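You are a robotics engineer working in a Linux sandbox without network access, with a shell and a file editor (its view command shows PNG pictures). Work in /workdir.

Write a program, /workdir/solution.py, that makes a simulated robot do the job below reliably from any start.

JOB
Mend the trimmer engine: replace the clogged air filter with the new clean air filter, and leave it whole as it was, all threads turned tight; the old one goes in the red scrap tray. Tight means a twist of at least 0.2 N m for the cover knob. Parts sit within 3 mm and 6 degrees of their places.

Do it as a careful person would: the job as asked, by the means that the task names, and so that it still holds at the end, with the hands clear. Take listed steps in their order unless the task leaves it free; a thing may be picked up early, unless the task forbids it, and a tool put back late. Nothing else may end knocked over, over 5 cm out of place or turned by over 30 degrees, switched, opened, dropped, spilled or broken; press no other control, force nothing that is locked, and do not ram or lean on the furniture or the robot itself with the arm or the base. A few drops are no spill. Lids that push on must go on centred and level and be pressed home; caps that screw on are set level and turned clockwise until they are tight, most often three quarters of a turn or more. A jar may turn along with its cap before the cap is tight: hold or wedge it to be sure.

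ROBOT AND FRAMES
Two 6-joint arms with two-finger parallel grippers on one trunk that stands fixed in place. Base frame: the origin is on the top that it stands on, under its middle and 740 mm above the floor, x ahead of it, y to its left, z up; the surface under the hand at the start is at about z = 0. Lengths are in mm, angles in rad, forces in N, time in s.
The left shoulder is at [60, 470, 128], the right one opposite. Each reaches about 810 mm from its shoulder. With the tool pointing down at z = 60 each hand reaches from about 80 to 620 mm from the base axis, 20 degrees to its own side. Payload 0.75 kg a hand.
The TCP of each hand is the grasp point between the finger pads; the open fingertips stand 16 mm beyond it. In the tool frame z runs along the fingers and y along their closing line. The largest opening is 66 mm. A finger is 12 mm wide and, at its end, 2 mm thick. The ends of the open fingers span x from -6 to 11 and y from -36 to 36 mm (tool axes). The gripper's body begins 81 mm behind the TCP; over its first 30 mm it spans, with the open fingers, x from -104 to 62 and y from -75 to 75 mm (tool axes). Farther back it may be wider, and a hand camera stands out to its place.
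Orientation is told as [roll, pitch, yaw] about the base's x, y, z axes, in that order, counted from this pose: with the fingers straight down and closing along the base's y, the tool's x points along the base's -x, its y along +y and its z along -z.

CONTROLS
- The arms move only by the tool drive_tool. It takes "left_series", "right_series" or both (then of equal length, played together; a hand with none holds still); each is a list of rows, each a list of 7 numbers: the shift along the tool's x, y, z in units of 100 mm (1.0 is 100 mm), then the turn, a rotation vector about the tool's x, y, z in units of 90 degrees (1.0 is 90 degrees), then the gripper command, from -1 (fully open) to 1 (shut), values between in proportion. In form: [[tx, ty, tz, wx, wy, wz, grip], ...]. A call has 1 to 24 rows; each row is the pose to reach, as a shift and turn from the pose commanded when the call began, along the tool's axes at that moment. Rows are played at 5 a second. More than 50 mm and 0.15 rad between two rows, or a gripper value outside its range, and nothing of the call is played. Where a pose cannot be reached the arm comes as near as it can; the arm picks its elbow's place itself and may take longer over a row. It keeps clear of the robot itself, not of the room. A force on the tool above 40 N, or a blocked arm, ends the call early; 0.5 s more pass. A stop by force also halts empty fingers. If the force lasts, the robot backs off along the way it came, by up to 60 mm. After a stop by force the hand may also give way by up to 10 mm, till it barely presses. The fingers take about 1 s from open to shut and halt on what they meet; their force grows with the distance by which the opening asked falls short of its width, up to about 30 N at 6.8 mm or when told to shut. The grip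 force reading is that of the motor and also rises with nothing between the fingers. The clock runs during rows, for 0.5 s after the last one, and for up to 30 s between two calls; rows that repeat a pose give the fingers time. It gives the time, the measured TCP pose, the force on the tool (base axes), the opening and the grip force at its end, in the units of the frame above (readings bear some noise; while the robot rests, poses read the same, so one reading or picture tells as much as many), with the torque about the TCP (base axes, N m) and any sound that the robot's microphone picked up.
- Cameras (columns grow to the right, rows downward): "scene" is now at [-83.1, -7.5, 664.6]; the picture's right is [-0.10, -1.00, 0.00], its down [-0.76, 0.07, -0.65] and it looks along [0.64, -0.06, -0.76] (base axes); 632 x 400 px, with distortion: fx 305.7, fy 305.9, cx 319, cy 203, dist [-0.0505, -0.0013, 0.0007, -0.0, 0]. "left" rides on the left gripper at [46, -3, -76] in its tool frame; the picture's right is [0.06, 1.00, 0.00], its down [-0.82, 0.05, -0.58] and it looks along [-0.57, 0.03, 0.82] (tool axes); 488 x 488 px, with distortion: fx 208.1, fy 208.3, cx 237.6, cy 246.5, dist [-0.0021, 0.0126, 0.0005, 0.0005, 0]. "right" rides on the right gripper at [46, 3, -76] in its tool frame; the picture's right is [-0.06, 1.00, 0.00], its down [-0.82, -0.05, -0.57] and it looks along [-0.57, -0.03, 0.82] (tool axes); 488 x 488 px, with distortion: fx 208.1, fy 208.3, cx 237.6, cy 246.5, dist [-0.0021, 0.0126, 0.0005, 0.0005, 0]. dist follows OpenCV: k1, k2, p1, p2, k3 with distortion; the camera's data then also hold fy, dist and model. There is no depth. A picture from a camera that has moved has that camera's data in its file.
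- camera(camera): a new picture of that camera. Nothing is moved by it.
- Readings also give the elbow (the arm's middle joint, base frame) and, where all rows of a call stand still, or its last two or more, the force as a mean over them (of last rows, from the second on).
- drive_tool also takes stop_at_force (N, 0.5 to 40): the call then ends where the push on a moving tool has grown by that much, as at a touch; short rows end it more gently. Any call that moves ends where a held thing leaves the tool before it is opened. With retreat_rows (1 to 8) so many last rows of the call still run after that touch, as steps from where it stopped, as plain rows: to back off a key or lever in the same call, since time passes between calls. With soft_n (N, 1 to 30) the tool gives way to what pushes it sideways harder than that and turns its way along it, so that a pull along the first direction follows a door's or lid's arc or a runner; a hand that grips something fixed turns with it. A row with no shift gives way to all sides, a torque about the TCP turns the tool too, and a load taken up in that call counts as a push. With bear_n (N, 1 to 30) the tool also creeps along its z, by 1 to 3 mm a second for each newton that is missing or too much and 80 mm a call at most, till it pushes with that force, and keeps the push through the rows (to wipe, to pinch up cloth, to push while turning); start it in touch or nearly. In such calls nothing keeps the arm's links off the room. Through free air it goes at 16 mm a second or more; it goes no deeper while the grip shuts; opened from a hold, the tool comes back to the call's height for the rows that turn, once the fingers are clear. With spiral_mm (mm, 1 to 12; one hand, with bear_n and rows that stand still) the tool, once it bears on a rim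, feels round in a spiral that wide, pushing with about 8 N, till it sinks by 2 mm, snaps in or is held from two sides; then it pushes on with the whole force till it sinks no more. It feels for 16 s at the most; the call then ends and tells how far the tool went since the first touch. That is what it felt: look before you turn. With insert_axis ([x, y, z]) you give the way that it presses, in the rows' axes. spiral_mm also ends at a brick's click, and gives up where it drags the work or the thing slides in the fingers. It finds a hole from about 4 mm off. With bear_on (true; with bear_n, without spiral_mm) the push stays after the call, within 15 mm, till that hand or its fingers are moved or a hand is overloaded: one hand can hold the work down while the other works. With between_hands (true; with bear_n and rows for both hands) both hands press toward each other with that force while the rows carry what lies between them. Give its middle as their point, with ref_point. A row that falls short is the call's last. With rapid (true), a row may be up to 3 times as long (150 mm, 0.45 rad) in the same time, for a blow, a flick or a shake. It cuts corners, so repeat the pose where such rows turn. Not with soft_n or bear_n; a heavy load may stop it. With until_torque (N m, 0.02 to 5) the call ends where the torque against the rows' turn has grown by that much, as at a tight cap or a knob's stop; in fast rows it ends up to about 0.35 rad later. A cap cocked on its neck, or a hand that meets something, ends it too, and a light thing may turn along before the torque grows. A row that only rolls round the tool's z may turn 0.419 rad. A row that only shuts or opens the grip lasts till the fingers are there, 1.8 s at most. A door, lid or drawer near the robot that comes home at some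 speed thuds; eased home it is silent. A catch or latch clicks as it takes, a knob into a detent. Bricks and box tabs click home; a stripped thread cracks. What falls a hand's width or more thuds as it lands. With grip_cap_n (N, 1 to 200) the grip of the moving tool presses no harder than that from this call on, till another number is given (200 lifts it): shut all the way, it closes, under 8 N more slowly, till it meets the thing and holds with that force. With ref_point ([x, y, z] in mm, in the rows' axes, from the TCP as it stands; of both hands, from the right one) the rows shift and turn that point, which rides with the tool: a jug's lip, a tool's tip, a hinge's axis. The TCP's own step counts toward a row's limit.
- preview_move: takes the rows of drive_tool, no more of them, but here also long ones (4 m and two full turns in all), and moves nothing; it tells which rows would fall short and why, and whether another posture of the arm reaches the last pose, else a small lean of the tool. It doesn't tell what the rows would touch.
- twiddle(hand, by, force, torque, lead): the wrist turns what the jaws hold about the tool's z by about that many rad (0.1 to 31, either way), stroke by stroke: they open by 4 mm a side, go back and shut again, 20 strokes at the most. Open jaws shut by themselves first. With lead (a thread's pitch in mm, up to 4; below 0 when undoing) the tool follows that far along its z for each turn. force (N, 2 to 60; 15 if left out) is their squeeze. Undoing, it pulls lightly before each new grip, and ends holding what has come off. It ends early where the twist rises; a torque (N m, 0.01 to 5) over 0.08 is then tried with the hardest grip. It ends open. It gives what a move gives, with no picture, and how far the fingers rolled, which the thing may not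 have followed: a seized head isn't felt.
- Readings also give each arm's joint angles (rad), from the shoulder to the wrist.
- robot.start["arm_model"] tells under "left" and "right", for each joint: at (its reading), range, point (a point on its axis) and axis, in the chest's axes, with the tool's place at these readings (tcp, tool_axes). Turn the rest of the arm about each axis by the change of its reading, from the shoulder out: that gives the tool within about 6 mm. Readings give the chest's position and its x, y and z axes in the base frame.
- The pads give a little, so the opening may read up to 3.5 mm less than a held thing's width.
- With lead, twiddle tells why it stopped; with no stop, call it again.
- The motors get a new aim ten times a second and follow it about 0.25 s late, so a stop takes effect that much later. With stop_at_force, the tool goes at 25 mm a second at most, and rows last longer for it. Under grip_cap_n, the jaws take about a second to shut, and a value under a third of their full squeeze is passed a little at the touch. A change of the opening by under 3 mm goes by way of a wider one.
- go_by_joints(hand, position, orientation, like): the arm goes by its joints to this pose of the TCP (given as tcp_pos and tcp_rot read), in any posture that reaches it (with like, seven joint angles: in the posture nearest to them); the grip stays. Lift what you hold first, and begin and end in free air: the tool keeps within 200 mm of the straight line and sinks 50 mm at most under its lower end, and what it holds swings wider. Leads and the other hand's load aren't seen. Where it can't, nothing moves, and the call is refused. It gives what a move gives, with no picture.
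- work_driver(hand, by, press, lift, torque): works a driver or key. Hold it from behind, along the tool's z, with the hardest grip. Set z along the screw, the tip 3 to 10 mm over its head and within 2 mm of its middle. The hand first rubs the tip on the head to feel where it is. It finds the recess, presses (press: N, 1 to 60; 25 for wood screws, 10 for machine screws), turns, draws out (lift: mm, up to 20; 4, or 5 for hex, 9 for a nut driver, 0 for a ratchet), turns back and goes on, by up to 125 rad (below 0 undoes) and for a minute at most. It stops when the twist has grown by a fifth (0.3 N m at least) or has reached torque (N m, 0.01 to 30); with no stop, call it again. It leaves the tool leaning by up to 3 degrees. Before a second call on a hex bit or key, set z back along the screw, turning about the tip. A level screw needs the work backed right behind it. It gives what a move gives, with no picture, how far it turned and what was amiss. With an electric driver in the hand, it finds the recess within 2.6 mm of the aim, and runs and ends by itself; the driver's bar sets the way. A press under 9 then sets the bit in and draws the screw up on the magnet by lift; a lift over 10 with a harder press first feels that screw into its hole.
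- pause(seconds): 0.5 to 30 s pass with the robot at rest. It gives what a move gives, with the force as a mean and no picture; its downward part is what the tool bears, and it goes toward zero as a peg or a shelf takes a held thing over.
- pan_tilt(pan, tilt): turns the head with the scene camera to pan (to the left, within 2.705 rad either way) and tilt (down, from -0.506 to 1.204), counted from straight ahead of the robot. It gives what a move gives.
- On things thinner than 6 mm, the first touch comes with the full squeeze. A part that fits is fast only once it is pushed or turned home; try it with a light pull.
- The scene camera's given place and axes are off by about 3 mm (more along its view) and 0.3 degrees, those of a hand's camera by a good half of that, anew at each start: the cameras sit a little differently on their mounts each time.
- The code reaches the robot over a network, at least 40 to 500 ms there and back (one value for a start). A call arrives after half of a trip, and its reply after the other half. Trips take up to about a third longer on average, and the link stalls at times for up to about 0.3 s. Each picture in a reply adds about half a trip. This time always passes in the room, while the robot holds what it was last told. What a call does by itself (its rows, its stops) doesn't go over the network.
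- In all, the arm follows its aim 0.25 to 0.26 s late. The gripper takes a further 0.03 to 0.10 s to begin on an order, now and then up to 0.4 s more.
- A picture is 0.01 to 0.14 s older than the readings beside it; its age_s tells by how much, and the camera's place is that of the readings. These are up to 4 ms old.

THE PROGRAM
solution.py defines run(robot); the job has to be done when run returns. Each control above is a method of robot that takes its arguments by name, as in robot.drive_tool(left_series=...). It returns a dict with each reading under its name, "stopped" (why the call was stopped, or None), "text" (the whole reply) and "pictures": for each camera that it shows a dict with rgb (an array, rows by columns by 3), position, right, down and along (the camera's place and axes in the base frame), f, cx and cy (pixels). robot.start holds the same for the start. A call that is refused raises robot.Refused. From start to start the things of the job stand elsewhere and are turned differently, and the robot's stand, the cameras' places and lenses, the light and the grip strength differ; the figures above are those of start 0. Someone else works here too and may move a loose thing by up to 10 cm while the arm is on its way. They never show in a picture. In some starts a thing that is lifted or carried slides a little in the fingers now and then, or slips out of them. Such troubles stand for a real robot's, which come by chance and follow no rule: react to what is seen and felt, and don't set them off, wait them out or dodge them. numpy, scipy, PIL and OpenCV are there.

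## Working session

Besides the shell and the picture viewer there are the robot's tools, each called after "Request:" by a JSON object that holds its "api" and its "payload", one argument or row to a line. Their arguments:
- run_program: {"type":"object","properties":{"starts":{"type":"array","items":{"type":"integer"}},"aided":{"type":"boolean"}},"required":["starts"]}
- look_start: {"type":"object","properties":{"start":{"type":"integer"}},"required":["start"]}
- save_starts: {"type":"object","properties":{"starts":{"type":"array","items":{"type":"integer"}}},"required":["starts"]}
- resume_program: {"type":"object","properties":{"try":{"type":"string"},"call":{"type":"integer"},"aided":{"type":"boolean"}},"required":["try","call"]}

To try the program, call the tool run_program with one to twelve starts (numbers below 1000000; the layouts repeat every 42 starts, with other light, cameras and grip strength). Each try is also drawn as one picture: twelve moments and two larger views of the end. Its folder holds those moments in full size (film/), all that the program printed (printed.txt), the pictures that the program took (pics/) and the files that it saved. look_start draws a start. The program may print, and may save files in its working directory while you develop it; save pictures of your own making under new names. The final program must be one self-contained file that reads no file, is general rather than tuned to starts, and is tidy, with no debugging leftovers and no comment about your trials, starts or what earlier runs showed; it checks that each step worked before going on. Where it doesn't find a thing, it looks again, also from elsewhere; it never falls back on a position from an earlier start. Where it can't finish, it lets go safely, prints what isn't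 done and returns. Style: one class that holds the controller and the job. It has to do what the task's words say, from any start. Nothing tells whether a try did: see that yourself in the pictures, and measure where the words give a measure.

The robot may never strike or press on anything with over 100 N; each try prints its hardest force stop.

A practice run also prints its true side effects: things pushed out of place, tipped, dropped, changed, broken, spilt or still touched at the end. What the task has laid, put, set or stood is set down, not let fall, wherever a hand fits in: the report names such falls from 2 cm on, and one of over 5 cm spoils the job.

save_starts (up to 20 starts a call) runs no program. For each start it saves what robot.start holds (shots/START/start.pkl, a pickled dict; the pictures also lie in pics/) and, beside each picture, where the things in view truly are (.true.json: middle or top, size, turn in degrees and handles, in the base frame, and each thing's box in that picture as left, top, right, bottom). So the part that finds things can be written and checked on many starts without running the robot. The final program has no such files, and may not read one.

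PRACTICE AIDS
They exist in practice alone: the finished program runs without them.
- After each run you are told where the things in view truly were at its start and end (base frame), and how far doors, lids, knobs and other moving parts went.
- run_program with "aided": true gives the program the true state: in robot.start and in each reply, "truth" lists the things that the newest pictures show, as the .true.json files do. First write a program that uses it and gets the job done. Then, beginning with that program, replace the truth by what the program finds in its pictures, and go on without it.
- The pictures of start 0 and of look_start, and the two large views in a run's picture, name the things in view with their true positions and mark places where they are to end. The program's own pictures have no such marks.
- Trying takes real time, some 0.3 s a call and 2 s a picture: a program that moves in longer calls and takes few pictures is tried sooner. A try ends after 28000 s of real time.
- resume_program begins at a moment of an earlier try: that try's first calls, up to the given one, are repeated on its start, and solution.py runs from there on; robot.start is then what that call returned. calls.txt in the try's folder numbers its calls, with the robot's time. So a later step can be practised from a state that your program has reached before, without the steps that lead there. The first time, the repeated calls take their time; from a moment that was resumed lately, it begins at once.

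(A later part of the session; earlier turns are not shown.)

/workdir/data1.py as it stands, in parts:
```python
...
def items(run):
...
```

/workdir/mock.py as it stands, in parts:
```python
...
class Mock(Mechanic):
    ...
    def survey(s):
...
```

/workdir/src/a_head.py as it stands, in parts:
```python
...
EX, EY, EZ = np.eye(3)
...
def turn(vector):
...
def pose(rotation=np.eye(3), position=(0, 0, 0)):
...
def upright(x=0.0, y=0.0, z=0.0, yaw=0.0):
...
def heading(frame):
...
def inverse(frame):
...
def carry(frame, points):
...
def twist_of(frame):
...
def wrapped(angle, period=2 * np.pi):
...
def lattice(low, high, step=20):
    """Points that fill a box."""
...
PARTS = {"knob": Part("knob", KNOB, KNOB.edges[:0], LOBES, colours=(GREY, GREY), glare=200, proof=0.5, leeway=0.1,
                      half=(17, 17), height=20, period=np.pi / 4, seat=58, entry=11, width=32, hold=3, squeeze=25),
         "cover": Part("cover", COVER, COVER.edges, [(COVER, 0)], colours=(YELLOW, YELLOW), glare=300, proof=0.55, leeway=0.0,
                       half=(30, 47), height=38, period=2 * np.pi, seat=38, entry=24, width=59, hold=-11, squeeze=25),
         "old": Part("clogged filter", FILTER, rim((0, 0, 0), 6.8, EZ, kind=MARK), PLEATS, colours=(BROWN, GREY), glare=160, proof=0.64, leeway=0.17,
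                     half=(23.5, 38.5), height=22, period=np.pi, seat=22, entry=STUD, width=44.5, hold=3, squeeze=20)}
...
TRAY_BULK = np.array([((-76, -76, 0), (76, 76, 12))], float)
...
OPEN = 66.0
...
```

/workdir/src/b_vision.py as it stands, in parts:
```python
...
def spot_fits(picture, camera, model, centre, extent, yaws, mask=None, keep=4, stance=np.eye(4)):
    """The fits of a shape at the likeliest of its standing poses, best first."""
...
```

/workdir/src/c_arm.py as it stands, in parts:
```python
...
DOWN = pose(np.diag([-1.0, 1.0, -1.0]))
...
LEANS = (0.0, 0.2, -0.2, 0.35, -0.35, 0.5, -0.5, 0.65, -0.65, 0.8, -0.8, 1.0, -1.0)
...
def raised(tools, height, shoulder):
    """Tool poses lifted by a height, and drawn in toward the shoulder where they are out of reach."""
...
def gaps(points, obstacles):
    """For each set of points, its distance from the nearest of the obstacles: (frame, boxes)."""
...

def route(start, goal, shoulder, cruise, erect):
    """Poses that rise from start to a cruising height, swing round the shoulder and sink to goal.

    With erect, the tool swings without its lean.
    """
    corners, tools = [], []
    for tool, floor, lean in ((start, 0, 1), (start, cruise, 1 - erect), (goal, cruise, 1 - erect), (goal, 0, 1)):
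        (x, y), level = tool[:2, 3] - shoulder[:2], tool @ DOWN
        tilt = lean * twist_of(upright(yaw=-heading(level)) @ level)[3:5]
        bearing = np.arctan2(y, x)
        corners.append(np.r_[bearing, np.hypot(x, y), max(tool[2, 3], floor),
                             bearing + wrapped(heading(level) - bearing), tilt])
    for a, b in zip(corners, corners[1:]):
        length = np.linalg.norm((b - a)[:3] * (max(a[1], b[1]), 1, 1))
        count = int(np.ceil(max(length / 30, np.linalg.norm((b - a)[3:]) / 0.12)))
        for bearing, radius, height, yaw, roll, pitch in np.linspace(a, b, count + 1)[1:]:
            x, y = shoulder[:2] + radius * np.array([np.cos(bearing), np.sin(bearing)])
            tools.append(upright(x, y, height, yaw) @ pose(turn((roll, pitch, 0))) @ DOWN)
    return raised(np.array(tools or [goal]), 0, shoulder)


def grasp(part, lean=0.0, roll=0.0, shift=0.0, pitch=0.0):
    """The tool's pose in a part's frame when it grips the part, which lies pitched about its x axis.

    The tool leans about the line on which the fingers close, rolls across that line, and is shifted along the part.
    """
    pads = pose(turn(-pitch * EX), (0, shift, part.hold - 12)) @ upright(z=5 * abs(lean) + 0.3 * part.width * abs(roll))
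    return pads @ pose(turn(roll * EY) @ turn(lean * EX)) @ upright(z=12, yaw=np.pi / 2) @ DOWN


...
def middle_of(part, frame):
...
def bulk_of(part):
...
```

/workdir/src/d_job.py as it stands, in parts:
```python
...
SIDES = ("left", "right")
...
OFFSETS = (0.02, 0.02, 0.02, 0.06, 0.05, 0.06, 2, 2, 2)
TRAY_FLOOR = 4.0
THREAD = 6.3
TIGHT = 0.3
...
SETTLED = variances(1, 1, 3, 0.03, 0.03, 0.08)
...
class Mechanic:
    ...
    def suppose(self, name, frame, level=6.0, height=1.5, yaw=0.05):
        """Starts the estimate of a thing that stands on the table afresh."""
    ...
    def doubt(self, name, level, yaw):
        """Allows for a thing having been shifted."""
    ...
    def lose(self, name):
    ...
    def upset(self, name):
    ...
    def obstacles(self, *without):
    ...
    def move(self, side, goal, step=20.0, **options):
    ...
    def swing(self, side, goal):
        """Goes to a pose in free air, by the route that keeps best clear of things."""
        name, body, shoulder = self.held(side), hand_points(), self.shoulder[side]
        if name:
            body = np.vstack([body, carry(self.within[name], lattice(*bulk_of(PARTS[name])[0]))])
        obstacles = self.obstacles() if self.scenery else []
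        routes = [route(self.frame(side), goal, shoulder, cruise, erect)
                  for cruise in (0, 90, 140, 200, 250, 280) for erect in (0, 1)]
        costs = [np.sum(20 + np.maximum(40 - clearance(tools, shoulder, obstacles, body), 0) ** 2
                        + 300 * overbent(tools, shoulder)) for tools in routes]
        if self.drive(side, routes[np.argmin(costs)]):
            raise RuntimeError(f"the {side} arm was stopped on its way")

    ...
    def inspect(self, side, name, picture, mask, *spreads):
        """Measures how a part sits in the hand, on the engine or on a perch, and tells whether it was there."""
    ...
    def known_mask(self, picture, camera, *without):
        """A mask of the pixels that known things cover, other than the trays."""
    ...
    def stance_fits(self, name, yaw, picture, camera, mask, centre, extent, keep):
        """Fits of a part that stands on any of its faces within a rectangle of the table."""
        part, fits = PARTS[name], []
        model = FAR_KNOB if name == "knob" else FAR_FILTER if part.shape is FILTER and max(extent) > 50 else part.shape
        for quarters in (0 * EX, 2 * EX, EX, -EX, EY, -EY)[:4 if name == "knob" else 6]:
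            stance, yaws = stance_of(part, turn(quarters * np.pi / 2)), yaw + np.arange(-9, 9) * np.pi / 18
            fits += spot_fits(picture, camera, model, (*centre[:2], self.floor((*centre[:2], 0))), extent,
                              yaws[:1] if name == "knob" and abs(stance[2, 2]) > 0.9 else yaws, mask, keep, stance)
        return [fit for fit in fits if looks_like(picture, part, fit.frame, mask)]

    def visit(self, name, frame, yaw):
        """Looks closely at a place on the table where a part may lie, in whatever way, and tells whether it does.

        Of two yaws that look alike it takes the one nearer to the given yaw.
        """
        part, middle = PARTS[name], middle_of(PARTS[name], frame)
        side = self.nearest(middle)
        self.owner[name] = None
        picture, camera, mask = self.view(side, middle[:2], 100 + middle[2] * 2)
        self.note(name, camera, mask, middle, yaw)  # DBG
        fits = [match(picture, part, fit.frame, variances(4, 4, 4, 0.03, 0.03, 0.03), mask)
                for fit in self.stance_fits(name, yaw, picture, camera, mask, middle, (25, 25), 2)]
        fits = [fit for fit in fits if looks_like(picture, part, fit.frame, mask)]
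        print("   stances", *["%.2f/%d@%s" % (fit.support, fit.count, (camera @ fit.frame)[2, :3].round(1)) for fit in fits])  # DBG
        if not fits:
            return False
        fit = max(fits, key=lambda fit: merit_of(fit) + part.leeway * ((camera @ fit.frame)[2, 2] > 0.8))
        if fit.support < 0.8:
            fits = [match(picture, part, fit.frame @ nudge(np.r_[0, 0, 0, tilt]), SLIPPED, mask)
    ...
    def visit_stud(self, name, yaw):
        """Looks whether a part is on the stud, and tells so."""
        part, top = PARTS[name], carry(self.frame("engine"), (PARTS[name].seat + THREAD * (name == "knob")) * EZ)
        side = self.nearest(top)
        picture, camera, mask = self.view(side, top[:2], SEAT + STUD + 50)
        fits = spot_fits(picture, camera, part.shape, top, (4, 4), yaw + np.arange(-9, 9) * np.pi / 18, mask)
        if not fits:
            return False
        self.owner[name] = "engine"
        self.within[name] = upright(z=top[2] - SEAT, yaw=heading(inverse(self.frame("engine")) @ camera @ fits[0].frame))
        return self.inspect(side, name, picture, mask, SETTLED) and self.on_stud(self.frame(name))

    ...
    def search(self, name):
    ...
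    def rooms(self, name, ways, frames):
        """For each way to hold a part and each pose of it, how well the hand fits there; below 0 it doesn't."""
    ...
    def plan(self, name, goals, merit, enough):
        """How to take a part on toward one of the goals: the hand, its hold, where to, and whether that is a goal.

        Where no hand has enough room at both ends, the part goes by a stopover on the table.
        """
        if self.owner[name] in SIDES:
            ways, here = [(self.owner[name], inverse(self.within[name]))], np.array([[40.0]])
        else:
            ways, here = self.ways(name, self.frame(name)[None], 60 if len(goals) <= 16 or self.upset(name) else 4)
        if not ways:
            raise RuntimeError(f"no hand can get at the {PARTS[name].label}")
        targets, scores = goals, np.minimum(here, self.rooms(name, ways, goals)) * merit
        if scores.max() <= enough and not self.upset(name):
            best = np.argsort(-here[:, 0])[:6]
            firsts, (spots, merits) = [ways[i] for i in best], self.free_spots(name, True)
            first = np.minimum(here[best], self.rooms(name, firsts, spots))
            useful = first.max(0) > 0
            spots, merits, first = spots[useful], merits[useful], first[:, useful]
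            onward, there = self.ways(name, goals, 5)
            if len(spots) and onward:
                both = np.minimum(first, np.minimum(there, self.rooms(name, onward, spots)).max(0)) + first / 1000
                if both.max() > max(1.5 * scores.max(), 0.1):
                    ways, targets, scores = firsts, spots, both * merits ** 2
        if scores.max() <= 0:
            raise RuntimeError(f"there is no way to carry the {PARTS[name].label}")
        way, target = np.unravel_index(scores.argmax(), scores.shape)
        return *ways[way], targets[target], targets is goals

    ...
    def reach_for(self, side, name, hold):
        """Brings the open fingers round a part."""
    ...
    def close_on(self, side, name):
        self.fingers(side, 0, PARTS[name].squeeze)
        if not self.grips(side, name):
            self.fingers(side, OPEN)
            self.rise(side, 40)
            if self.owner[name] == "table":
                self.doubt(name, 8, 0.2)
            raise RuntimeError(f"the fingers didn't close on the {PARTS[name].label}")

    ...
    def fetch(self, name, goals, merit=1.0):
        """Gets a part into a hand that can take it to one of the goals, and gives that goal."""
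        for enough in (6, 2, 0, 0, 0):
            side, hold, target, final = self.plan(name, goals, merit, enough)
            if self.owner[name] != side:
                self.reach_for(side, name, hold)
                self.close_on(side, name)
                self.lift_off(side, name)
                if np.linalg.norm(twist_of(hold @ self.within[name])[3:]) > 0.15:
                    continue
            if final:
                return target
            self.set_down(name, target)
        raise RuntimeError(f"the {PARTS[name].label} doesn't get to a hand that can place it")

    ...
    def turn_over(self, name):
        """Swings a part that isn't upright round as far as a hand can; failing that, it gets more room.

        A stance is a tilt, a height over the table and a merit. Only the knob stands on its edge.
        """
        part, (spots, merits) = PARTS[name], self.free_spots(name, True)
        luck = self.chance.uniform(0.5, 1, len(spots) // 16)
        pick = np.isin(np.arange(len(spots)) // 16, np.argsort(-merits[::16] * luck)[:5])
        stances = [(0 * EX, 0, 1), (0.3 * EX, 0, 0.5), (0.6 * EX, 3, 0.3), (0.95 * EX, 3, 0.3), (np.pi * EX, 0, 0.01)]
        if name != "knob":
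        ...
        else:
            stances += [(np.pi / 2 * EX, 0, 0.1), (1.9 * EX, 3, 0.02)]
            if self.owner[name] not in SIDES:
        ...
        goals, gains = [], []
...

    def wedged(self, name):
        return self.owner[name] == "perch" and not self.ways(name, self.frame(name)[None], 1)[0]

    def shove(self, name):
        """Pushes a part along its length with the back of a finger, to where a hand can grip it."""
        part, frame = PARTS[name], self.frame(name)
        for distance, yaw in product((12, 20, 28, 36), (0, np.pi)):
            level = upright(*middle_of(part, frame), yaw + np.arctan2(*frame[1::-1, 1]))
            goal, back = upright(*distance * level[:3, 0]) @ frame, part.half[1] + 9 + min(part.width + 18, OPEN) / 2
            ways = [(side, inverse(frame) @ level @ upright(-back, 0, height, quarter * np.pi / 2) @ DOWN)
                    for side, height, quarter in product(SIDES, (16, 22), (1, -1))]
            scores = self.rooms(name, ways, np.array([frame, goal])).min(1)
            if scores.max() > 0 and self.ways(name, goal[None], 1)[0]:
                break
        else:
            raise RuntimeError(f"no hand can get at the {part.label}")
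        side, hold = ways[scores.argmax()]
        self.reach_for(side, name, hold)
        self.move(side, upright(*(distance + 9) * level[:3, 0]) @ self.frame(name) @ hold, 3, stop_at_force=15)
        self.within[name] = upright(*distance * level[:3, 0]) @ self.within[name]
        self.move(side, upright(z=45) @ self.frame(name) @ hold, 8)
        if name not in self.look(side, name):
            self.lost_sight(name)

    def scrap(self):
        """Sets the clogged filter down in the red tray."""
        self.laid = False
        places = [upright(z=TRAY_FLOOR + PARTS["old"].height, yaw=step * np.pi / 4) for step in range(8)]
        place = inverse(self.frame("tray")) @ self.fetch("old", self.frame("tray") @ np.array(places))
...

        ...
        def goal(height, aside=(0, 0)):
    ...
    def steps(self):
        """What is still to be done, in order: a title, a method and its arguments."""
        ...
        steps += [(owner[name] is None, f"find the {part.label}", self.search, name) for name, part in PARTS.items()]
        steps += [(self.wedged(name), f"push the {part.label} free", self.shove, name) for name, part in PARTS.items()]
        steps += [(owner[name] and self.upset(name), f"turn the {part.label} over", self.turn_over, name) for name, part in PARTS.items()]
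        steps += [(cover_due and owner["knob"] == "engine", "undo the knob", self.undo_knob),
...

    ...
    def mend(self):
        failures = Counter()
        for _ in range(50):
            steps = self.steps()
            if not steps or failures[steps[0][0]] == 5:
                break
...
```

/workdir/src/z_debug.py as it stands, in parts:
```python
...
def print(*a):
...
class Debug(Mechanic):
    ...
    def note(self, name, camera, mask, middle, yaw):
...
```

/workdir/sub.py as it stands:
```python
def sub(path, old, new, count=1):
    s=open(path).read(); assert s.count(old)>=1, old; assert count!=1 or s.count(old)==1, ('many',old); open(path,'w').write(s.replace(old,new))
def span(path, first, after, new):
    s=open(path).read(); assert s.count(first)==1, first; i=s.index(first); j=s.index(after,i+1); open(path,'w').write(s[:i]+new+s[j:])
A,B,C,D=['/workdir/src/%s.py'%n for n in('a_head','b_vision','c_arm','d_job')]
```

View /workdir/runs/028_start136/film.png

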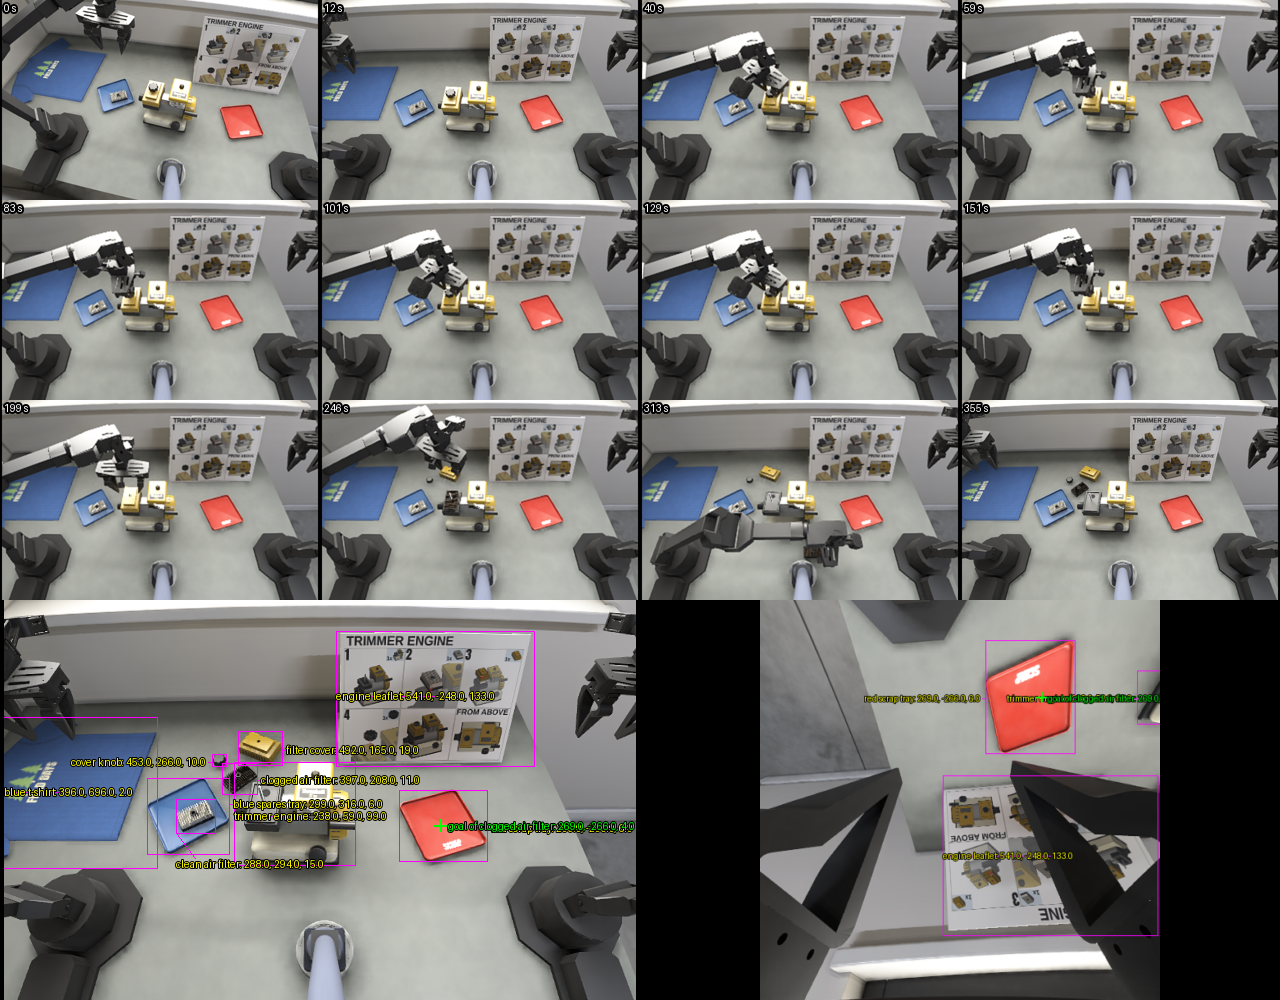

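```bash
cd /workdir && grep -E "^\[(plan|tip|set_down)|^STEP|->|Trouble|inhand|Done search|perches|places" runs/028_start132/debug.txt | sed -n '/let go/,/lay the cover/p' | cut -c1-215 | head -70;  grep -E "^\[(plan|tip|set_down)|^STEP|->|inhand" runs/028_start139/debug.txt | sed -n '/turn the knob/,/find the knob/p' | cut -c1-215 | head
```

```text
Trouble when trying to lay the knob aside: the knob was let go at [-130.  139.  137.]
STEP draw the hands back at n=89 t=159 cpu=17 wall=287
STEP find the knob at n=91 t=164 cpu=17 wall=292
   places [(0.3, array([434., 263.]), array([ 0., -1.,  0.])), (0.28, array([433., 262.]), array([-0.,  1., -0.])), (0.27, array([353., 268.]), array([ 0., -1., -0.])), (0.24, array([435., 260.]), array([0., 0., 1.]
   perches 0.46@[100.  72.  31.] 0.48@[99. 62. 48.] 0.43@[96. 80. 49.] 0.00@[ 33. -16.  51.] 0.00@[ 33. -10.  41.] 0.43@[83. 75. 59.] 0.46@[103.  86.  41.] 0.43@[85. 84. 43.]
   places [(0.46, array([320., 270.]), array([-0.,  0.,  1.])), (0.4, array([421., 260.]), array([ 0., -1.,  0.])), (0.29, array([426., 262.]), array([-0.,  0.,  1.])), (0.22, array([160., -86.]), array([-0., -1.,  
   places [(0.49, array([ 382., -179.]), array([ 0., -0., -1.])), (0.47, array([ 375., -174.]), array([-0., -1.,  0.])), (0.43, array([ 386., -180.]), array([-0.,  1.,  0.])), (0.36, array([477., 308.]), array([-0.,
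Done search knob n91-114 86s true [ 183.  154. -128.] 180 est table 3.0 180.0
STEP turn the knob over at n=114 t=249 cpu=71 wall=479
[plan knob] n=114 t=249
   -> ['right', ([0.0, 6.0, -22.0], 90, [0.0, -0.48]), ([110.0, 170.0, -0.0], 0, [0.0, 0.0]), True] 0.8s
      = inhand [ 3.86 -0.59 22.37] [29.14  0.9 ] T knob [380.0, -177.0, 45.0] -120.0 180 est [ 383.6  -174.21   44.59]
[set_down knob] n=122 t=266
      = inhand [ 3.91 -0.59 21.07] [27.59  0.6 ] T knob [105.0, 165.0, 36.0] -101.0 178 est [105.85 168.68  39.72]
STEP turn the knob over at n=130 t=282 cpu=76 wall=532
[plan knob] n=130 t=282
   -> ['left', ([5.0, 5.0, -22.0], -135, [-0.43, -0.43]), ([430.0, 181.0, 19.0], 0, [0.0, -0.95]), True] 6.2s
      = inhand [-7.08  0.39 20.88] [-34.89   0.23] TE [241.0, -30.0] -96.0 T knob [110.0, 167.0, 43.0] -95.0 180 est [112.78 169.91  43.52]
[tip knob] n=149 t=322
      = inhand [-6.95  0.33 21.07] [-33.31   0.27] TE [241.0, -30.0] -96.0 T knob [426.0, 191.0, 56.0] 38.0 109 est [428.23 189.22  54.35]
STEP find the knob at n=156 t=339 cpu=87 wall=618
   places [(0.65, array([431., 183.]), array([ 0.,  0., -1.])), (0.56, array([433., 181.]), array([-0.,  1.,  0.])), (0.53, array([420., 189.]), array([ 0., -1., -0.])), (0.34, array([335., 267.]), array([-0., -1., 
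Done search knob n156-160 5s true [-180.  157. -128.] 180 est table 4.0 180.0
STEP turn the knob over at n=160 t=344 cpu=92 wall=630
[plan knob] n=160 t=344
   -> ['left', ([0.0, 6.0, -22.0], 90, [0.0, -0.48]), ([421.0, 186.0, 19.0], -68, [-0.87, -0.36]), True] 5.7s
      = inhand [ 5.2   0.25 22.36] [27.3  -0.67] T knob [429.0, 182.0, 46.0] 75.0 180 est [431.9  181.32  46.01]
[tip knob] n=174 t=368
      = inhand [ 4.8   0.34 23.8 ] [26.84 -0.14] T knob [427.0, 190.0, 60.0] 120.0 108 est [429.83 189.98  56.85]
STEP find the knob at n=180 t=382 cpu=101 wall=691
   places [(0.6, array([409., 188.]), array([ 0.,  0., -1.])), (0.34, array([332., 268.]), array([-0., -1.,  0.])), (0.33, array([433., 259.]), array([-0., -1., -0.])), (0.29, array([350., 232.]), array([-0.,  1., -
Done search knob n180-184 6s true [-181.  134. -128.] 180 est table 3.0 180.0
STEP turn the knob over at n=184 t=388 cpu=108 wall=707
[plan knob] n=184 t=388
   -> ['left', ([0.0, 6.0, -22.0], 90, [0.0, -0.48]), ([441.0, 186.0, 19.0], -68, [-0.87, -0.36]), True] 6.3s
      = inhand [ 3.14  0.15 22.87] [28.07 -0.74] T knob [407.0, 186.0, 47.0] 124.0 179 est [408.98 186.84  46.53]
[tip knob] n=206 t=423
      = inhand [ 2.71  0.06 24.07] [28.   -0.66] T knob [451.0, 192.0, 58.0] 151.0 109 est [454.4  191.26  57.21]
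STEP find the knob at n=212 t=436 cpu=120 wall=785
   places [(0.62, array([436., 187.]), array([ 0.,  0., -1.])), (0.57, array([439., 188.]), array([ 0., -1.,  0.])), (0.46, array([429., 187.]), array([ 0., -0., -1.])), (0.33, array([435., 258.]), array([-0., -1., 
Done search knob n212-216 6s true [-183.  160. -128.] 180 est table 4.0 180.0
STEP turn the knob over at n=216 t=442 cpu=124 wall=797
[plan knob] n=216 t=442
   -> ['left', ([0.0, -6.0, -22.0], 90, [0.0, 0.48]), ([441.0, 186.0, 19.0], 112, [-0.87, -0.36]), True] 6.4s
      = inhand [-5.01  0.15 21.59] [-27.54  -0.59] T knob [431.0, 188.0, 45.0] -180.0 180 est [435.73 187.    44.2 ]
[tip knob] n=228 t=467
      = inhand [-4.87  0.23 21.8 ] [-26.19  -0.43] TE [241.0, -30.0] -96.0 T knob [449.0, 192.0, 60.0] 87.0 109 est [452.24 191.78  60.23]
STEP find the knob at n=235 t=484 cpu=134 wall=865
   places [(0.61, array([440., 190.]), array([-0.,  0., -1.])), (0.46, array([439., 191.]), array([-0., -1., -0.])), (0.36, array([436., 258.]), array([ 0., -1.,  0.])), (0.33, array([349., 267.]), array([-0., -1., 
Done search knob n235-240 9s true [-187.  164. -128.] 180 est table 4.0 180.0
STEP turn the knob over at n=240 t=493 cpu=140 wall=882
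[plan knob] n=240 t=493
   -> ['left', ([0.0, -6.0, -22.0], 90, [0.0, 0.48]), ([421.0, 186.0, 19.0], 112, [-0.87, -0.36]), True] 5.8s
      = inhand [-5.62  0.04 18.25] [-28.46  -1.5 ] T knob [435.0, 189.0, 41.0] 49.0 180 est [440.08 189.63  40.21]
[tip knob] n=248 t=514
      = inhand [-5.59 -0.01 18.9 ] [-26.54  -1.31] TE [241.0, -30.0] -96.0 T knob [428.0, 190.0, 59.0] -66.0 110 est [431.27 190.23  57.24]
STEP find the knob at n=255 t=530 cpu=148 wall=938
   places [(0.62, array([408., 187.]), array([-0.,  0., -1.])), (0.39, array([438., 258.]), array([ 0., -1.,  0.])), (0.35, array([335., 268.]), array([-0., -1.,  0.])), (0.3, array([353., 232.]), array([-0.,  1., -
Done search knob n255-259 7s true [-179.  132. -128.] 180 est table 5.0 180.0
STEP turn the knob over at n=259 t=538 cpu=156 wall=955
[plan knob] n=259 t=538
   -> ['left', ([0.0, 6.0, -22.0], 90, [0.0, -0.48]), ([241.0, 254.0, 19.0], -113, [-0.87, 0.36]), True] 6.7s
      = inhand [ 6.65  0.32 23.49] [27.6 -0.1] T knob [404.0, 186.0, 47.0] -84.0 180 est [408.6  187.02  46.57]
[tip knob] n=279 t=572
      = inhand [ 6.16  0.17 24.56] [26.01 -0.52] T knob [247.0, 247.0, 55.0] -95.0 109 est [251.33 249.68  54.89]
STEP find the knob at n=285 t=584 cpu=169 wall=1030
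   places [(0.66, array([246., 260.]), array([-0., -1.,  0.])), (0.57, array([253., 258.]), array([-0.,  0.,  1.])), (0.46, array([326., 277.]), array([ 0., -1.,  0.])), (0.43, array([249., 259.]), array([-0.,  1., 
Done search knob n285-289 5s true [-229.  -27. -122.] 90 est table 3.0 90.0
STEP turn the knob over at n=289 t=589 cpu=176 wall=1045
[plan knob] n=289 t=589
STEP turn the knob over at n=295 t=526 cpu=96 wall=864
[plan knob] n=295 t=526
   -> ['left', ([0.0, -7.0, -22.0], 90, [0.0, 0.61]), ([450.0, 280.0, 17.0], 180, [-0.0, -1.0]), True] 5.1s
      = inhand [-6.58 -0.12 19.42] [-33.98  -1.26] T knob [408.0, 333.0, 42.0] 114.0 180 est [407.22 331.36  42.78]
[set_down knob] n=303 t=545
      = inhand [-6.54  0.02 20.41] [-32.19  -0.84] TE [307.0, 44.0] -154.0 T knob [452.0, 292.0, 54.0] 0.0 88 est [450.59 289.5   55.09]
STEP turn the knob over at n=311 t=559 cpu=105 wall=916
[plan knob] n=311 t=559
   -> ['left', ([-0.0, -13.0, -7.0], -90, [0.0, 0.98]), ([462.0, 293.0, 28.0], 68, [-0.75, 0.31]), True] 7.4s
      = inhand [ 9.93 -0.04 12.27] [55.96 -0.32] T knob [455.0, 291.0, 49.0] 2.0 90 est [452.56 291.04  49.64]
```

```bash
cd /workdir && python3 - <<'EOF'
from sub import *
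# 1 stud
sub(D,'''        fits = spot_fits(picture, camera, part.shape, top, (4, 4), yaw + np.arange(-9, 9) * np.pi / 18, mask)
        if not fits:
            return False
''','''        fits = spot_fits(picture, camera, part.shape, top, (4, 4), yaw + HALF_TURN, mask)
        filters = [other for other in ("old", "new") if name == "cover" and self.owner[other] == "engine"]
        if not fits or any(self.inspect(side, other, picture, mask, SETTLED) for other in filters):
            return False
''')
sub(D,'''"""Looks whether a part is on the stud, and tells so."""''','''"""Looks whether a part is on the stud, and tells so. The cover isn't while a filter shows there."""''')
sub(D,"yaw + np.arange(-9, 9) * np.pi / 18\n","yaw + HALF_TURN\n")
sub(D,"TRAY_FLOOR = 4.0\n","HALF_TURN = np.arange(-9, 9) * np.pi / 18\nTRAY_FLOOR = 4.0\n")
# 2 close_on
sub(D,'''            if self.owner[name] == "table":
                self.doubt(name, 8, 0.2)
            raise RuntimeError(f"the fingers didn't''','''            if (name, self.owner[name]) != ("knob", "engine"):
                self.lose(name)
            raise RuntimeError(f"the fingers didn't''')
# 3 bow
span(C,'def route(','def grasp(','''def route(start, goal, shoulder, cruise, erect, bow):
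    """Poses that rise from start to a cruising height, swing round the shoulder and sink to goal.

    With erect, the tool swings without its lean. The swing bows away from the trunk by an angle.
    """
    corners, tools = [], []
    for tool, floor, lean in ((start, 0, 1), (start, cruise, 1 - erect), (goal, cruise, 1 - erect), (goal, 0, 1)):
        (x, y), level = tool[:2, 3] - shoulder[:2], tool @ DOWN
        tilt = lean * twist_of(upright(yaw=-heading(level)) @ level)[3:5]
        bearing = np.arctan2(y, x)
        corners.append(np.r_[bearing, np.hypot(x, y), max(tool[2, 3], floor),
                             bearing + wrapped(heading(level) - bearing), tilt])
    if bow:
        corners[2:2] = [corner + bow * np.sign(shoulder[1]) * np.array([1, 0, 0, 1, 0, 0]) for corner in corners[1:3]]
    for a, b in zip(corners, corners[1:]):
        length = np.linalg.norm((b - a)[:3] * (max(a[1], b[1]), 1, 1))
        count = int(np.ceil(max(length / 30, np.linalg.norm((b - a)[3:]) / 0.12)))
        for bearing, radius, height, yaw, roll, pitch in np.linspace(a, b, count + 1)[1:]:
            x, y = shoulder[:2] + radius * np.array([np.cos(bearing), np.sin(bearing)])
            tools.append(upright(x, y, height, yaw) @ pose(turn((roll, pitch, 0))) @ DOWN)
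    return raised(np.array(tools or [goal]), 0, shoulder)


''')
sub(D,'''        routes = [route(self.frame(side), goal, shoulder, cruise, erect)
                  for cruise in (0, 90, 140, 200, 250, 280) for erect in (0, 1)]
''','''        routes = [route(self.frame(side), goal, shoulder, *style)
                  for style in product((0, 90, 140, 200, 250, 280), (0, 1), (0, 0.25))]
''')
# 4 mask
sub(D,'''        self.note(name, camera, mask, middle, yaw)  # DBG
''','''        mask |= self.known_mask(picture, camera, "engine")
        self.note(name, camera, mask, middle, yaw)  # DBG
''')
# 5 shove
span(D,'    def wedged(','    def scrap(self)','''    def shove(self, name):
        """Pushes a part along its length with the back of a finger, toward where a hand can grip it."""
        part, frame, pushes = PARTS[name], self.frame(name), []
        back = part.half[1] + 9 + min(part.width + 18, OPEN) / 2
        for yaw in np.arctan2(*frame[1::-1, 1]) + np.array([0, np.pi]):
            level = upright(*middle_of(part, frame), yaw)
            ways = [(side, inverse(frame) @ level @ pose(turn(lean * EX)) @ upright(-back, 0, height, quarter) @ DOWN)
                    for side, lean, height, quarter in product(SIDES, LEANS[:9], (16, 22), (np.pi / 2, -np.pi / 2))]
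            for distance in (15, 25, 35, 50, 70, 90):
                stages = np.array([upright(*way * level[:3, 0]) @ frame for way in np.linspace(0, min(distance, 35), 3)])
                scores = self.rooms(name, ways, stages).min(1)
                if scores.max() > 0 and self.ways(name, (upright(*distance * level[:3, 0]) @ frame)[None], 1)[0]:
                    pushes.append((distance, level[:3, 0], *ways[scores.argmax()]))
                    break
        if not pushes:
            raise RuntimeError(f"no hand can get at the {part.label}")
        distance, way, side, hold = min(pushes, key=lambda push: push[0])
        self.reach_for(side, name, hold)
        self.lose(name)
        self.last[name] = upright(*min(distance, 35) * way) @ self.last[name]
        self.move(side, upright(*9 * way) @ self.last[name] @ hold, 3, stop_at_force=15)
        self.move(side, upright(z=45) @ self.last[name] @ hold, 8)
        self.search(name)

''')
sub(D,'''        steps += [(self.wedged(name), f"push the {part.label} free", self.shove, name) for name, part in PARTS.items()]
''','')
sub(D,'''        for enough in (6, 2, 0, 0, 0):
            side, hold''','''        if self.owner[name] in ("table", "perch") and not self.ways(name, self.frame(name)[None], 1)[0]:
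            self.shove(name)
            raise RuntimeError(f"the {PARTS[name].label} had to be pushed free first")
        for enough in (6, 2, 0, 0, 0):
            side, hold''')
# 6
sub(D,"60 if len(goals) <= 16 or self.upset(name) else 4)","110 if self.upset(name) else 60 if len(goals) <= 16 else 4)")
sub(D,"[(np.pi / 2 * EX, 0, 0.1), (1.9 * EX, 3, 0.02)]","[(np.pi / 2 * EX, 0, 0.1)]")
# 7
sub(D,"for _ in range(50):","for _ in range(80):")
sub(D,"failures[steps[0][0]] == 5","failures[steps[0][0]] == 7")
EOF
cat mock2.py; cat mock.py | head -80
```

```text
from mock import *
_tip=Mock.tip
def tip(s,name,spot):
    s.notes.append('TIP e%.2f low %.0f lean %.2f'%(spot[2,2],carry(spot,lattice(*bulk_of(PARTS[name])[0],100))[:,2].min(),np.arccos(-(spot@inverse(s.within[name]))[2,2]))); _tip(s,name,spot); s.suppose(name,s.settled(name,spot) if spot[2,2]<0 else upright(*spot[:2,3],PARTS[name].height))
Mock.tip=tip
TILTS=[np.pi*EX,np.pi/2*EX,np.pi/2*EY,-np.pi/2*EX][:1 if sys.argv[3:] else 4]
rng=np.random.default_rng(int(sys.argv[1])); res=Counter()
for trial in range(int(sys.argv[2])):
    n=int(rng.integers(42)); name=(sys.argv[3:] or ['knob','cover','new'])[trial%3]; m=Mock(n); m.survey(); part=PARTS[name]
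    for k in('knob','cover','old'): m.suppose(k,upright(-300,0,20))
    while True:
        p=np.r_[rng.uniform(120,540),rng.uniform(-300,340),5]
        if gaps(p[None,None],m.obstacles(name))[0]>part.half[1]+5: break
    m.suppose(name,upright(*p[:2],0,rng.uniform(-3,3))@stance_of(part,turn(TILTS[trial//3%len(TILTS)]))); t=time.time(); out='loop'
    try:
        for k in range(4):
            m.turn_over(name); m.owner[name]='table'; m.notes.append('e%.1f'%m.frame(name)[2,2])
            if not m.upset(name): out='ok'; break
    except RuntimeError as e: out=str(e)
    res[name,out]+=1; print(n,name,trial//3%4,p[:2].round(),'gap %.0f'%gaps(p[None,None],[m.obstacles(name)[-6]])[0],out,*m.notes,m.robot.worst[0],'%.0fs'%(time.time()-t),flush=True)
print(res)
# kinematic mock: perfect arm, perfect sight; tests planning and the flow only
exec(''.join(open(f'src/{n}.py').read() for n in('a_head','b_vision','c_arm','d_job')))
import pickle,sys,time; from kin import truth
np.set_printoptions(precision=1,suppress=True,linewidth=200)
def leaf(c):
    C=camera_pose(c); return C@spot_fits(c,C,LEAFLET,(450,0,0),(150,500),np.radians(np.arange(-125,-54,5)))[0].frame
NEAR={2,9,12,14,18,24,25,26,27,28,29,33,34,36,40,41,1,43,16,17,22}
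class Robot:
    class Refused(Exception): pass
    def __init__(s,n):
        s.start=pickle.load(open(f'shots/{n}/start.pkl','rb')); s.r=dict(s.start); s.t=0; s.calls=0; s.worst=(99,None); s.m=None
        s.ch={h:chain_of(s.start['arm_model'][h],s.start['chest position']) for h in SIDES}; s.q={h:np.array(s.start[h+'_joint angles'])[JOINTS] for h in SIDES}; s.c=dict(s.q)
    def drive_tool(s,**k):
        h='left' if 'left_series' in k else 'right'; rows=np.array(k[h+'_series']); assert 1<=len(rows)<=24
        C=forward(s.ch[h],s.c[h])[0]; prev=C; stop=None; m=s.m; tools=[]
        for r in rows:
            G=C@nudge(np.r_[r[:3]*100,r[3:6]*np.pi/2]); t=twist_of(inverse(prev)@G); prev=G
            assert np.linalg.norm(t[:3])<50 and (np.linalg.norm(t[3:])<.15 or (abs(r[:5]).max()==0 and abs(t[5])<.419)),t
            s.c[h]=solve(s.ch[h],G,s.c[h]); e=twist_of(inverse(G)@forward(s.ch[h],s.c[h])[0]); c=s.c[h]
            if abs(e[:3]).max()>.5 or c[2]<.22 or c[2]>3.05 or c[4]>2.15 or abs(c[5])>2.85 or c[1]>1.2 or abs(c[3])>2.5 or c[4]<.15 or abs(c[3])>1.6: print('   LIMIT',h,(c*10),e[:3],G[:3,3])
            mi,ha=friction(s.ch[h],G); s.q[h]=s.q[h].clip(c-mi-.85*ha,c-mi+.85*ha); s.t+=.2; tools.append(forward(s.ch[h],s.q[h])[0])
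            n=m.held(h)
            if n and 'stop_at_force' in k:
                f=tools[-1]@m.within[n]; on=np.hypot(*(f[:2,3]-m.frame('engine')[:2,3]))<10
                if (f[2,3]<SEAT+PARTS[n].seat+7*(n=='knob')) if on else carry(f,lattice(*bulk_of(PARTS[n])[0],100))[:,2].min()<m.floor(f[:3,3]): stop='force'; s.c[h]=s.q[h]; break
        tools=np.array(tools)
        if m.scenery:
            near=np.hypot(*(tools[:,:2,3]-m.frame('engine')[:2,3]).T)<25
            if (~near).any():
                O=[o for o in m.obstacles(*PARTS) if o[1] is not TRAY_BULK]; n=m.held(h); body=hand_points() if not n else np.vstack([hand_points(),carry(m.within[n],lattice(*bulk_of(PARTS[n])[0]))])
                cl=clearance(tools[~near],m.shoulder[h],O,body); 
                if cl.min()<s.worst[0]: s.worst=(round(float(cl.min())),h,n,tools[~near][cl.argmin(),:3,3].round())
        s.t+=.8; s.calls+=1; T=forward(s.ch[h],s.q[h])[0]; w=33*(1-rows[-1,6])
        if w==0: w=m.width(h,m.held(h) or m.target)
        q=np.zeros(7); q[JOINTS]=s.q[h]
        s.r=dict(s.r,**{h+'_tcp_pos':T[:3,3],h+'_tcp_rot':Rotation.from_matrix((T@DOWN)[:3,:3]).as_euler('xyz'),h+'_joint angles':q,h+'_width':w,'stopped':stop,'text':'','time':s.t}); return s.r
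class Mock(Mechanic):
    def __init__(s,n):
        r=Robot(n); r.m=s; super().__init__(r); s.T=truth(n); s.n=n; s.turned=0; s.pics=0; s.notes=[]
    def survey(s):
        s.mapped=True
        for h in SIDES: s.rest(h); s.mount[h]=np.eye(4)
        T=s.T; U=lambda n,z:upright(*T[n]['centre'][:2],z,np.radians(T[n]['yaw']))
        s.suppose('engine',U('cover knob',SEAT)); s.suppose('tray',U('red scrap tray',0) if 'red scrap tray' in T else upright(270,-280))
        s.scenery=[(U('blue spares tray',0),TRAY_BULK),(U('engine leaflet',0)@upright(0,-96.5) if 'engine leaflet' in T else leaf(s.robot.start['pictures']['scene']),LEAFLET_BULK)]
        s.scenery.append((upright(x=650 if s.n in NEAR else 692),WALL_BULK)); s.suppose('new',s.settled('new',U('clean air filter',22))); s.visit('new',s.frame('new'),0)
    def visit(s,name,f,yaw): h=s.nearest(f[:3,3]); s.travel(h,s.lookout(h,f[:3,3],130)); s.owner[name]='table'; return True
    def let_go(s,side,name,owner):
        super().let_go(side,name,owner)
        if owner=='engine':
            if not s.seated(name): s.notes.append('OFF%s'%s.within[name][:3,3].round(1))
            s.within[name]=upright(z=PARTS[name].seat,yaw=heading(s.within[name]))
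    def look(s,side,*names): s.pics+=1; return {'engine',*names,s.held(side)}
    def close_on(s,side,name): s.target=name; super().close_on(side,name)
    def knob_is_loose(s,side): return True
    def grip_knob(s,*a): super().grip_knob(*a); return 6
    def tighten_knob(s): s.tight=True
    def plan(s,name,*a,**k):
        t=time.time(); o=super().plan(name,*a,**k); s.notes.append(f"{name[0]}{o[0][0].upper()}{'' if np.hypot(*o[1][:2,2])<.05 else '%.2f'%np.hypot(*o[1][:2,2])}>{o[2][0,3]:.0f},{o[2][1,3]:.0f}"+(f'({time.time()-t:.0f}s)' if time.time()-t>2 else '')); return o
if __name__=='__main__':
    for n in map(int,sys.argv[1:]):
        m=Mock(n); m.mend(); st=m.best_stroke(); print(n,st[0][0],'%.2f'%st[1][2,0],'%.1f'%(st[3]-st[2]),*m.notes,'t%.0f'%m.robot.t,m.pics,m.robot.worst,flush=True)
```

```bash
cd /workdir && cat > mock3.py <<'EOF'
from mock import *
def search(s,name): s.suppose(name,s.last[name]); s.notes.append('push')
Mock.search=search
rng=np.random.default_rng(int(sys.argv[1])); res=Counter()
for trial in range(int(sys.argv[2])):
    n=int(rng.integers(42)); name=['new','cover','knob'][trial%3]; m=Mock(n); m.survey(); part=PARTS[name]
    for k in('knob','cover','old'): m.suppose(k,upright(-300,0,20))
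    O=[o for o in m.obstacles(name) if o[1] is not TRAY_BULK]
    while True:
        f=upright(rng.uniform(60,600),rng.uniform(-300,340),part.height,rng.uniform(-3,3)); P=carry(f,lattice(*bulk_of(part)[0],8))
        if 0.5<gaps(P[None],O)[0]<25: break
    m.suppose(name,f); t=time.time(); out='loop'; which=np.argmin([gaps(P[None],[o])[0] for o in O])
    try:
        for k in range(5):
            if m.ways(name,m.frame(name)[None],1)[0]: out='ok%d'%min(k,1); break
            m.shove(name)
    except RuntimeError as e: out=str(e)[:12]
    res[name,out]+=1
    if out!='ok0': print(n,name,f[:2,3].round(),['robot','leaf','wall','engine'][min(which,3)],carry(inverse(m.frame('engine')),f[:3,3])[:2].round(),'%.0f'%np.degrees(wrapped(heading(f)-heading(m.frame('engine')),np.pi)),out,*m.notes,m.robot.worst[0],'%.0fs'%(time.time()-t),flush=True)
print(res)
EOF
(timeout 550 python3 mock3.py 1 90 > o0 2>&1 &); timeout 550 python3 mock2.py 1 12 knob knob knob 2>&1 | cut -c1-170; sleep 20; cut -c1-170 o0
```

```text
19 knob 0 [132. 182.] gap 565 loop kL>450,210(6s) e-1.0 kL>430,210(8s) e-1.0 kL>470,230(7s) e-1.0 kL>490,290(8s) e-1.0 43 33s
21 knob 0 [258. 205.] gap 439 loop kL0.61>490,190 e-1.0 kL>470,190(3s) e-1.0 kL>490,210(4s) e-1.0 kL>490,210(6s) e-1.0 26 17s
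5 knob 0 [ 205. -132.] gap 492 loop kR0.73>130,-210 e-1.0 kR>90,-190(6s) e-1.0 kR>90,-190(6s) e-1.0 kR>70,-190(6s) e-1.0 5 25s
19 knob 1 [532. 315.] gap 165 loop kL>450,210(6s) e-1.0 kL>430,210(8s) e-1.0 kL>470,230(7s) e-1.0 kL>490,290(8s) e-1.0 29 32s
12 knob 1 [527.  30.] gap 128 loop kL0.63>490,290 e-1.0 kL>490,290(5s) e-1.0 kL>490,290(5s) e-1.0 kL>90,170(5s) e-1.0 0 20s
22 knob 1 [382. 197.] gap 273 ok kL0.61>450,280(6s) e0.0 kL0.94>450,298(8s) TIP e0.58 low 3 lean 0.27 e1.0 13 16s
32 knob 2 [473.  26.] gap 224 loop kL0.48>490,290 e-1.0 kL>450,250(8s) e-1.0 kL>450,250(7s) e-1.0 kL>470,250(8s) e-1.0 31 28s
38 knob 2 [464. 137.] gap 233 loop kL>490,290(5s) e-1.0 kL>490,270(8s) e-1.0 kL>490,270(7s) e-1.0 kL>470,270(6s) e-1.0 42 29s
36 knob 2 [154. 247.] gap 501 ok kL>110,190(3s) e-1.0 kR0.72>150,-180(4s) e0.0 kR0.94>127,-182(12s) TIP e0.58 low 3 lean 0.27 e1.0 11 22s
8 knob 3 [391. 161.] gap 306 ok kL>410,250(4s) e-1.0 kL0.61>430,220(7s) e-0.0 kL0.98>422,233(11s) TIP e0.58 low 3 lean 0.42 e1.0 12 25s
41 knob 3 [210. 109.] gap 445 loop kL0.34>490,290 e-1.0 kL>70,190(5s) e-1.0 kL>490,290(5s) e-1.0 kL>470,290(6s) e-1.0 12 21s
11 knob 3 [323. 273.] gap 374 ok kL0.61>410,280(5s) e0.0 kL0.94>410,298(11s) TIP e0.58 low 3 lean 0.27 e1.0 13 18s
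Counter({('knob', 'loop'): 8, ('knob', 'ok'): 4})
5 new [ 277. -111.] engine [202. -12.] -3 ok1 push push 5 12s
35 knob [ 384. -133.] engine [ 60. 109.] 60 no hand can  91 2s
32 new [269. -83.] engine [177. -44.] -2 ok1 push 5 6s
40 knob [447.  56.] engine [187.  42.] 17 no hand can  42 1s
20 knob [198. 178.] engine [-64. -49.] 57 no hand can  92 1s
34 knob [ 192. -111.] engine [173. -25.] -88 no hand can  79 2s
11 new [119.  48.] engine [  38. -115.] -74 no hand can  70 2s
38 new [494.  -4.] leaf [-142.  161.] 66 no hand can  99 4s
34 cover [591.  33.] wall [-127.  277.] 80 no hand can  79 0s
15 new [184.  63.] engine [-20. -97.] -88 ok1 push 5 5s
28 knob [280. 205.] engine [-66.  53.] -59 no hand can  99 5s
31 knob [ 234. -154.] engine [170. -42.] -47 no hand can  48 1s
23 knob [100.  32.] engine [  19. -107.] -79 no hand can  99 2s
39 new [208. 137.] engine [-78.   3.] 6 no hand can  99 1s
17 cover [595.   1.] wall [-13. 390.] 35 no hand can  46 2s
17 knob [74. 55.] robot [  61. -128.] -16 ok1 push 5 4s
Counter({('cover', 'ok0'): 28, ('new', 'ok0'): 24, ('knob', 'ok0'): 22, ('knob', 'no hand can '): 7, ('new', 'ok1'): 3, ('new', 'no hand can '): 3, ('cover', 'no hand can
```

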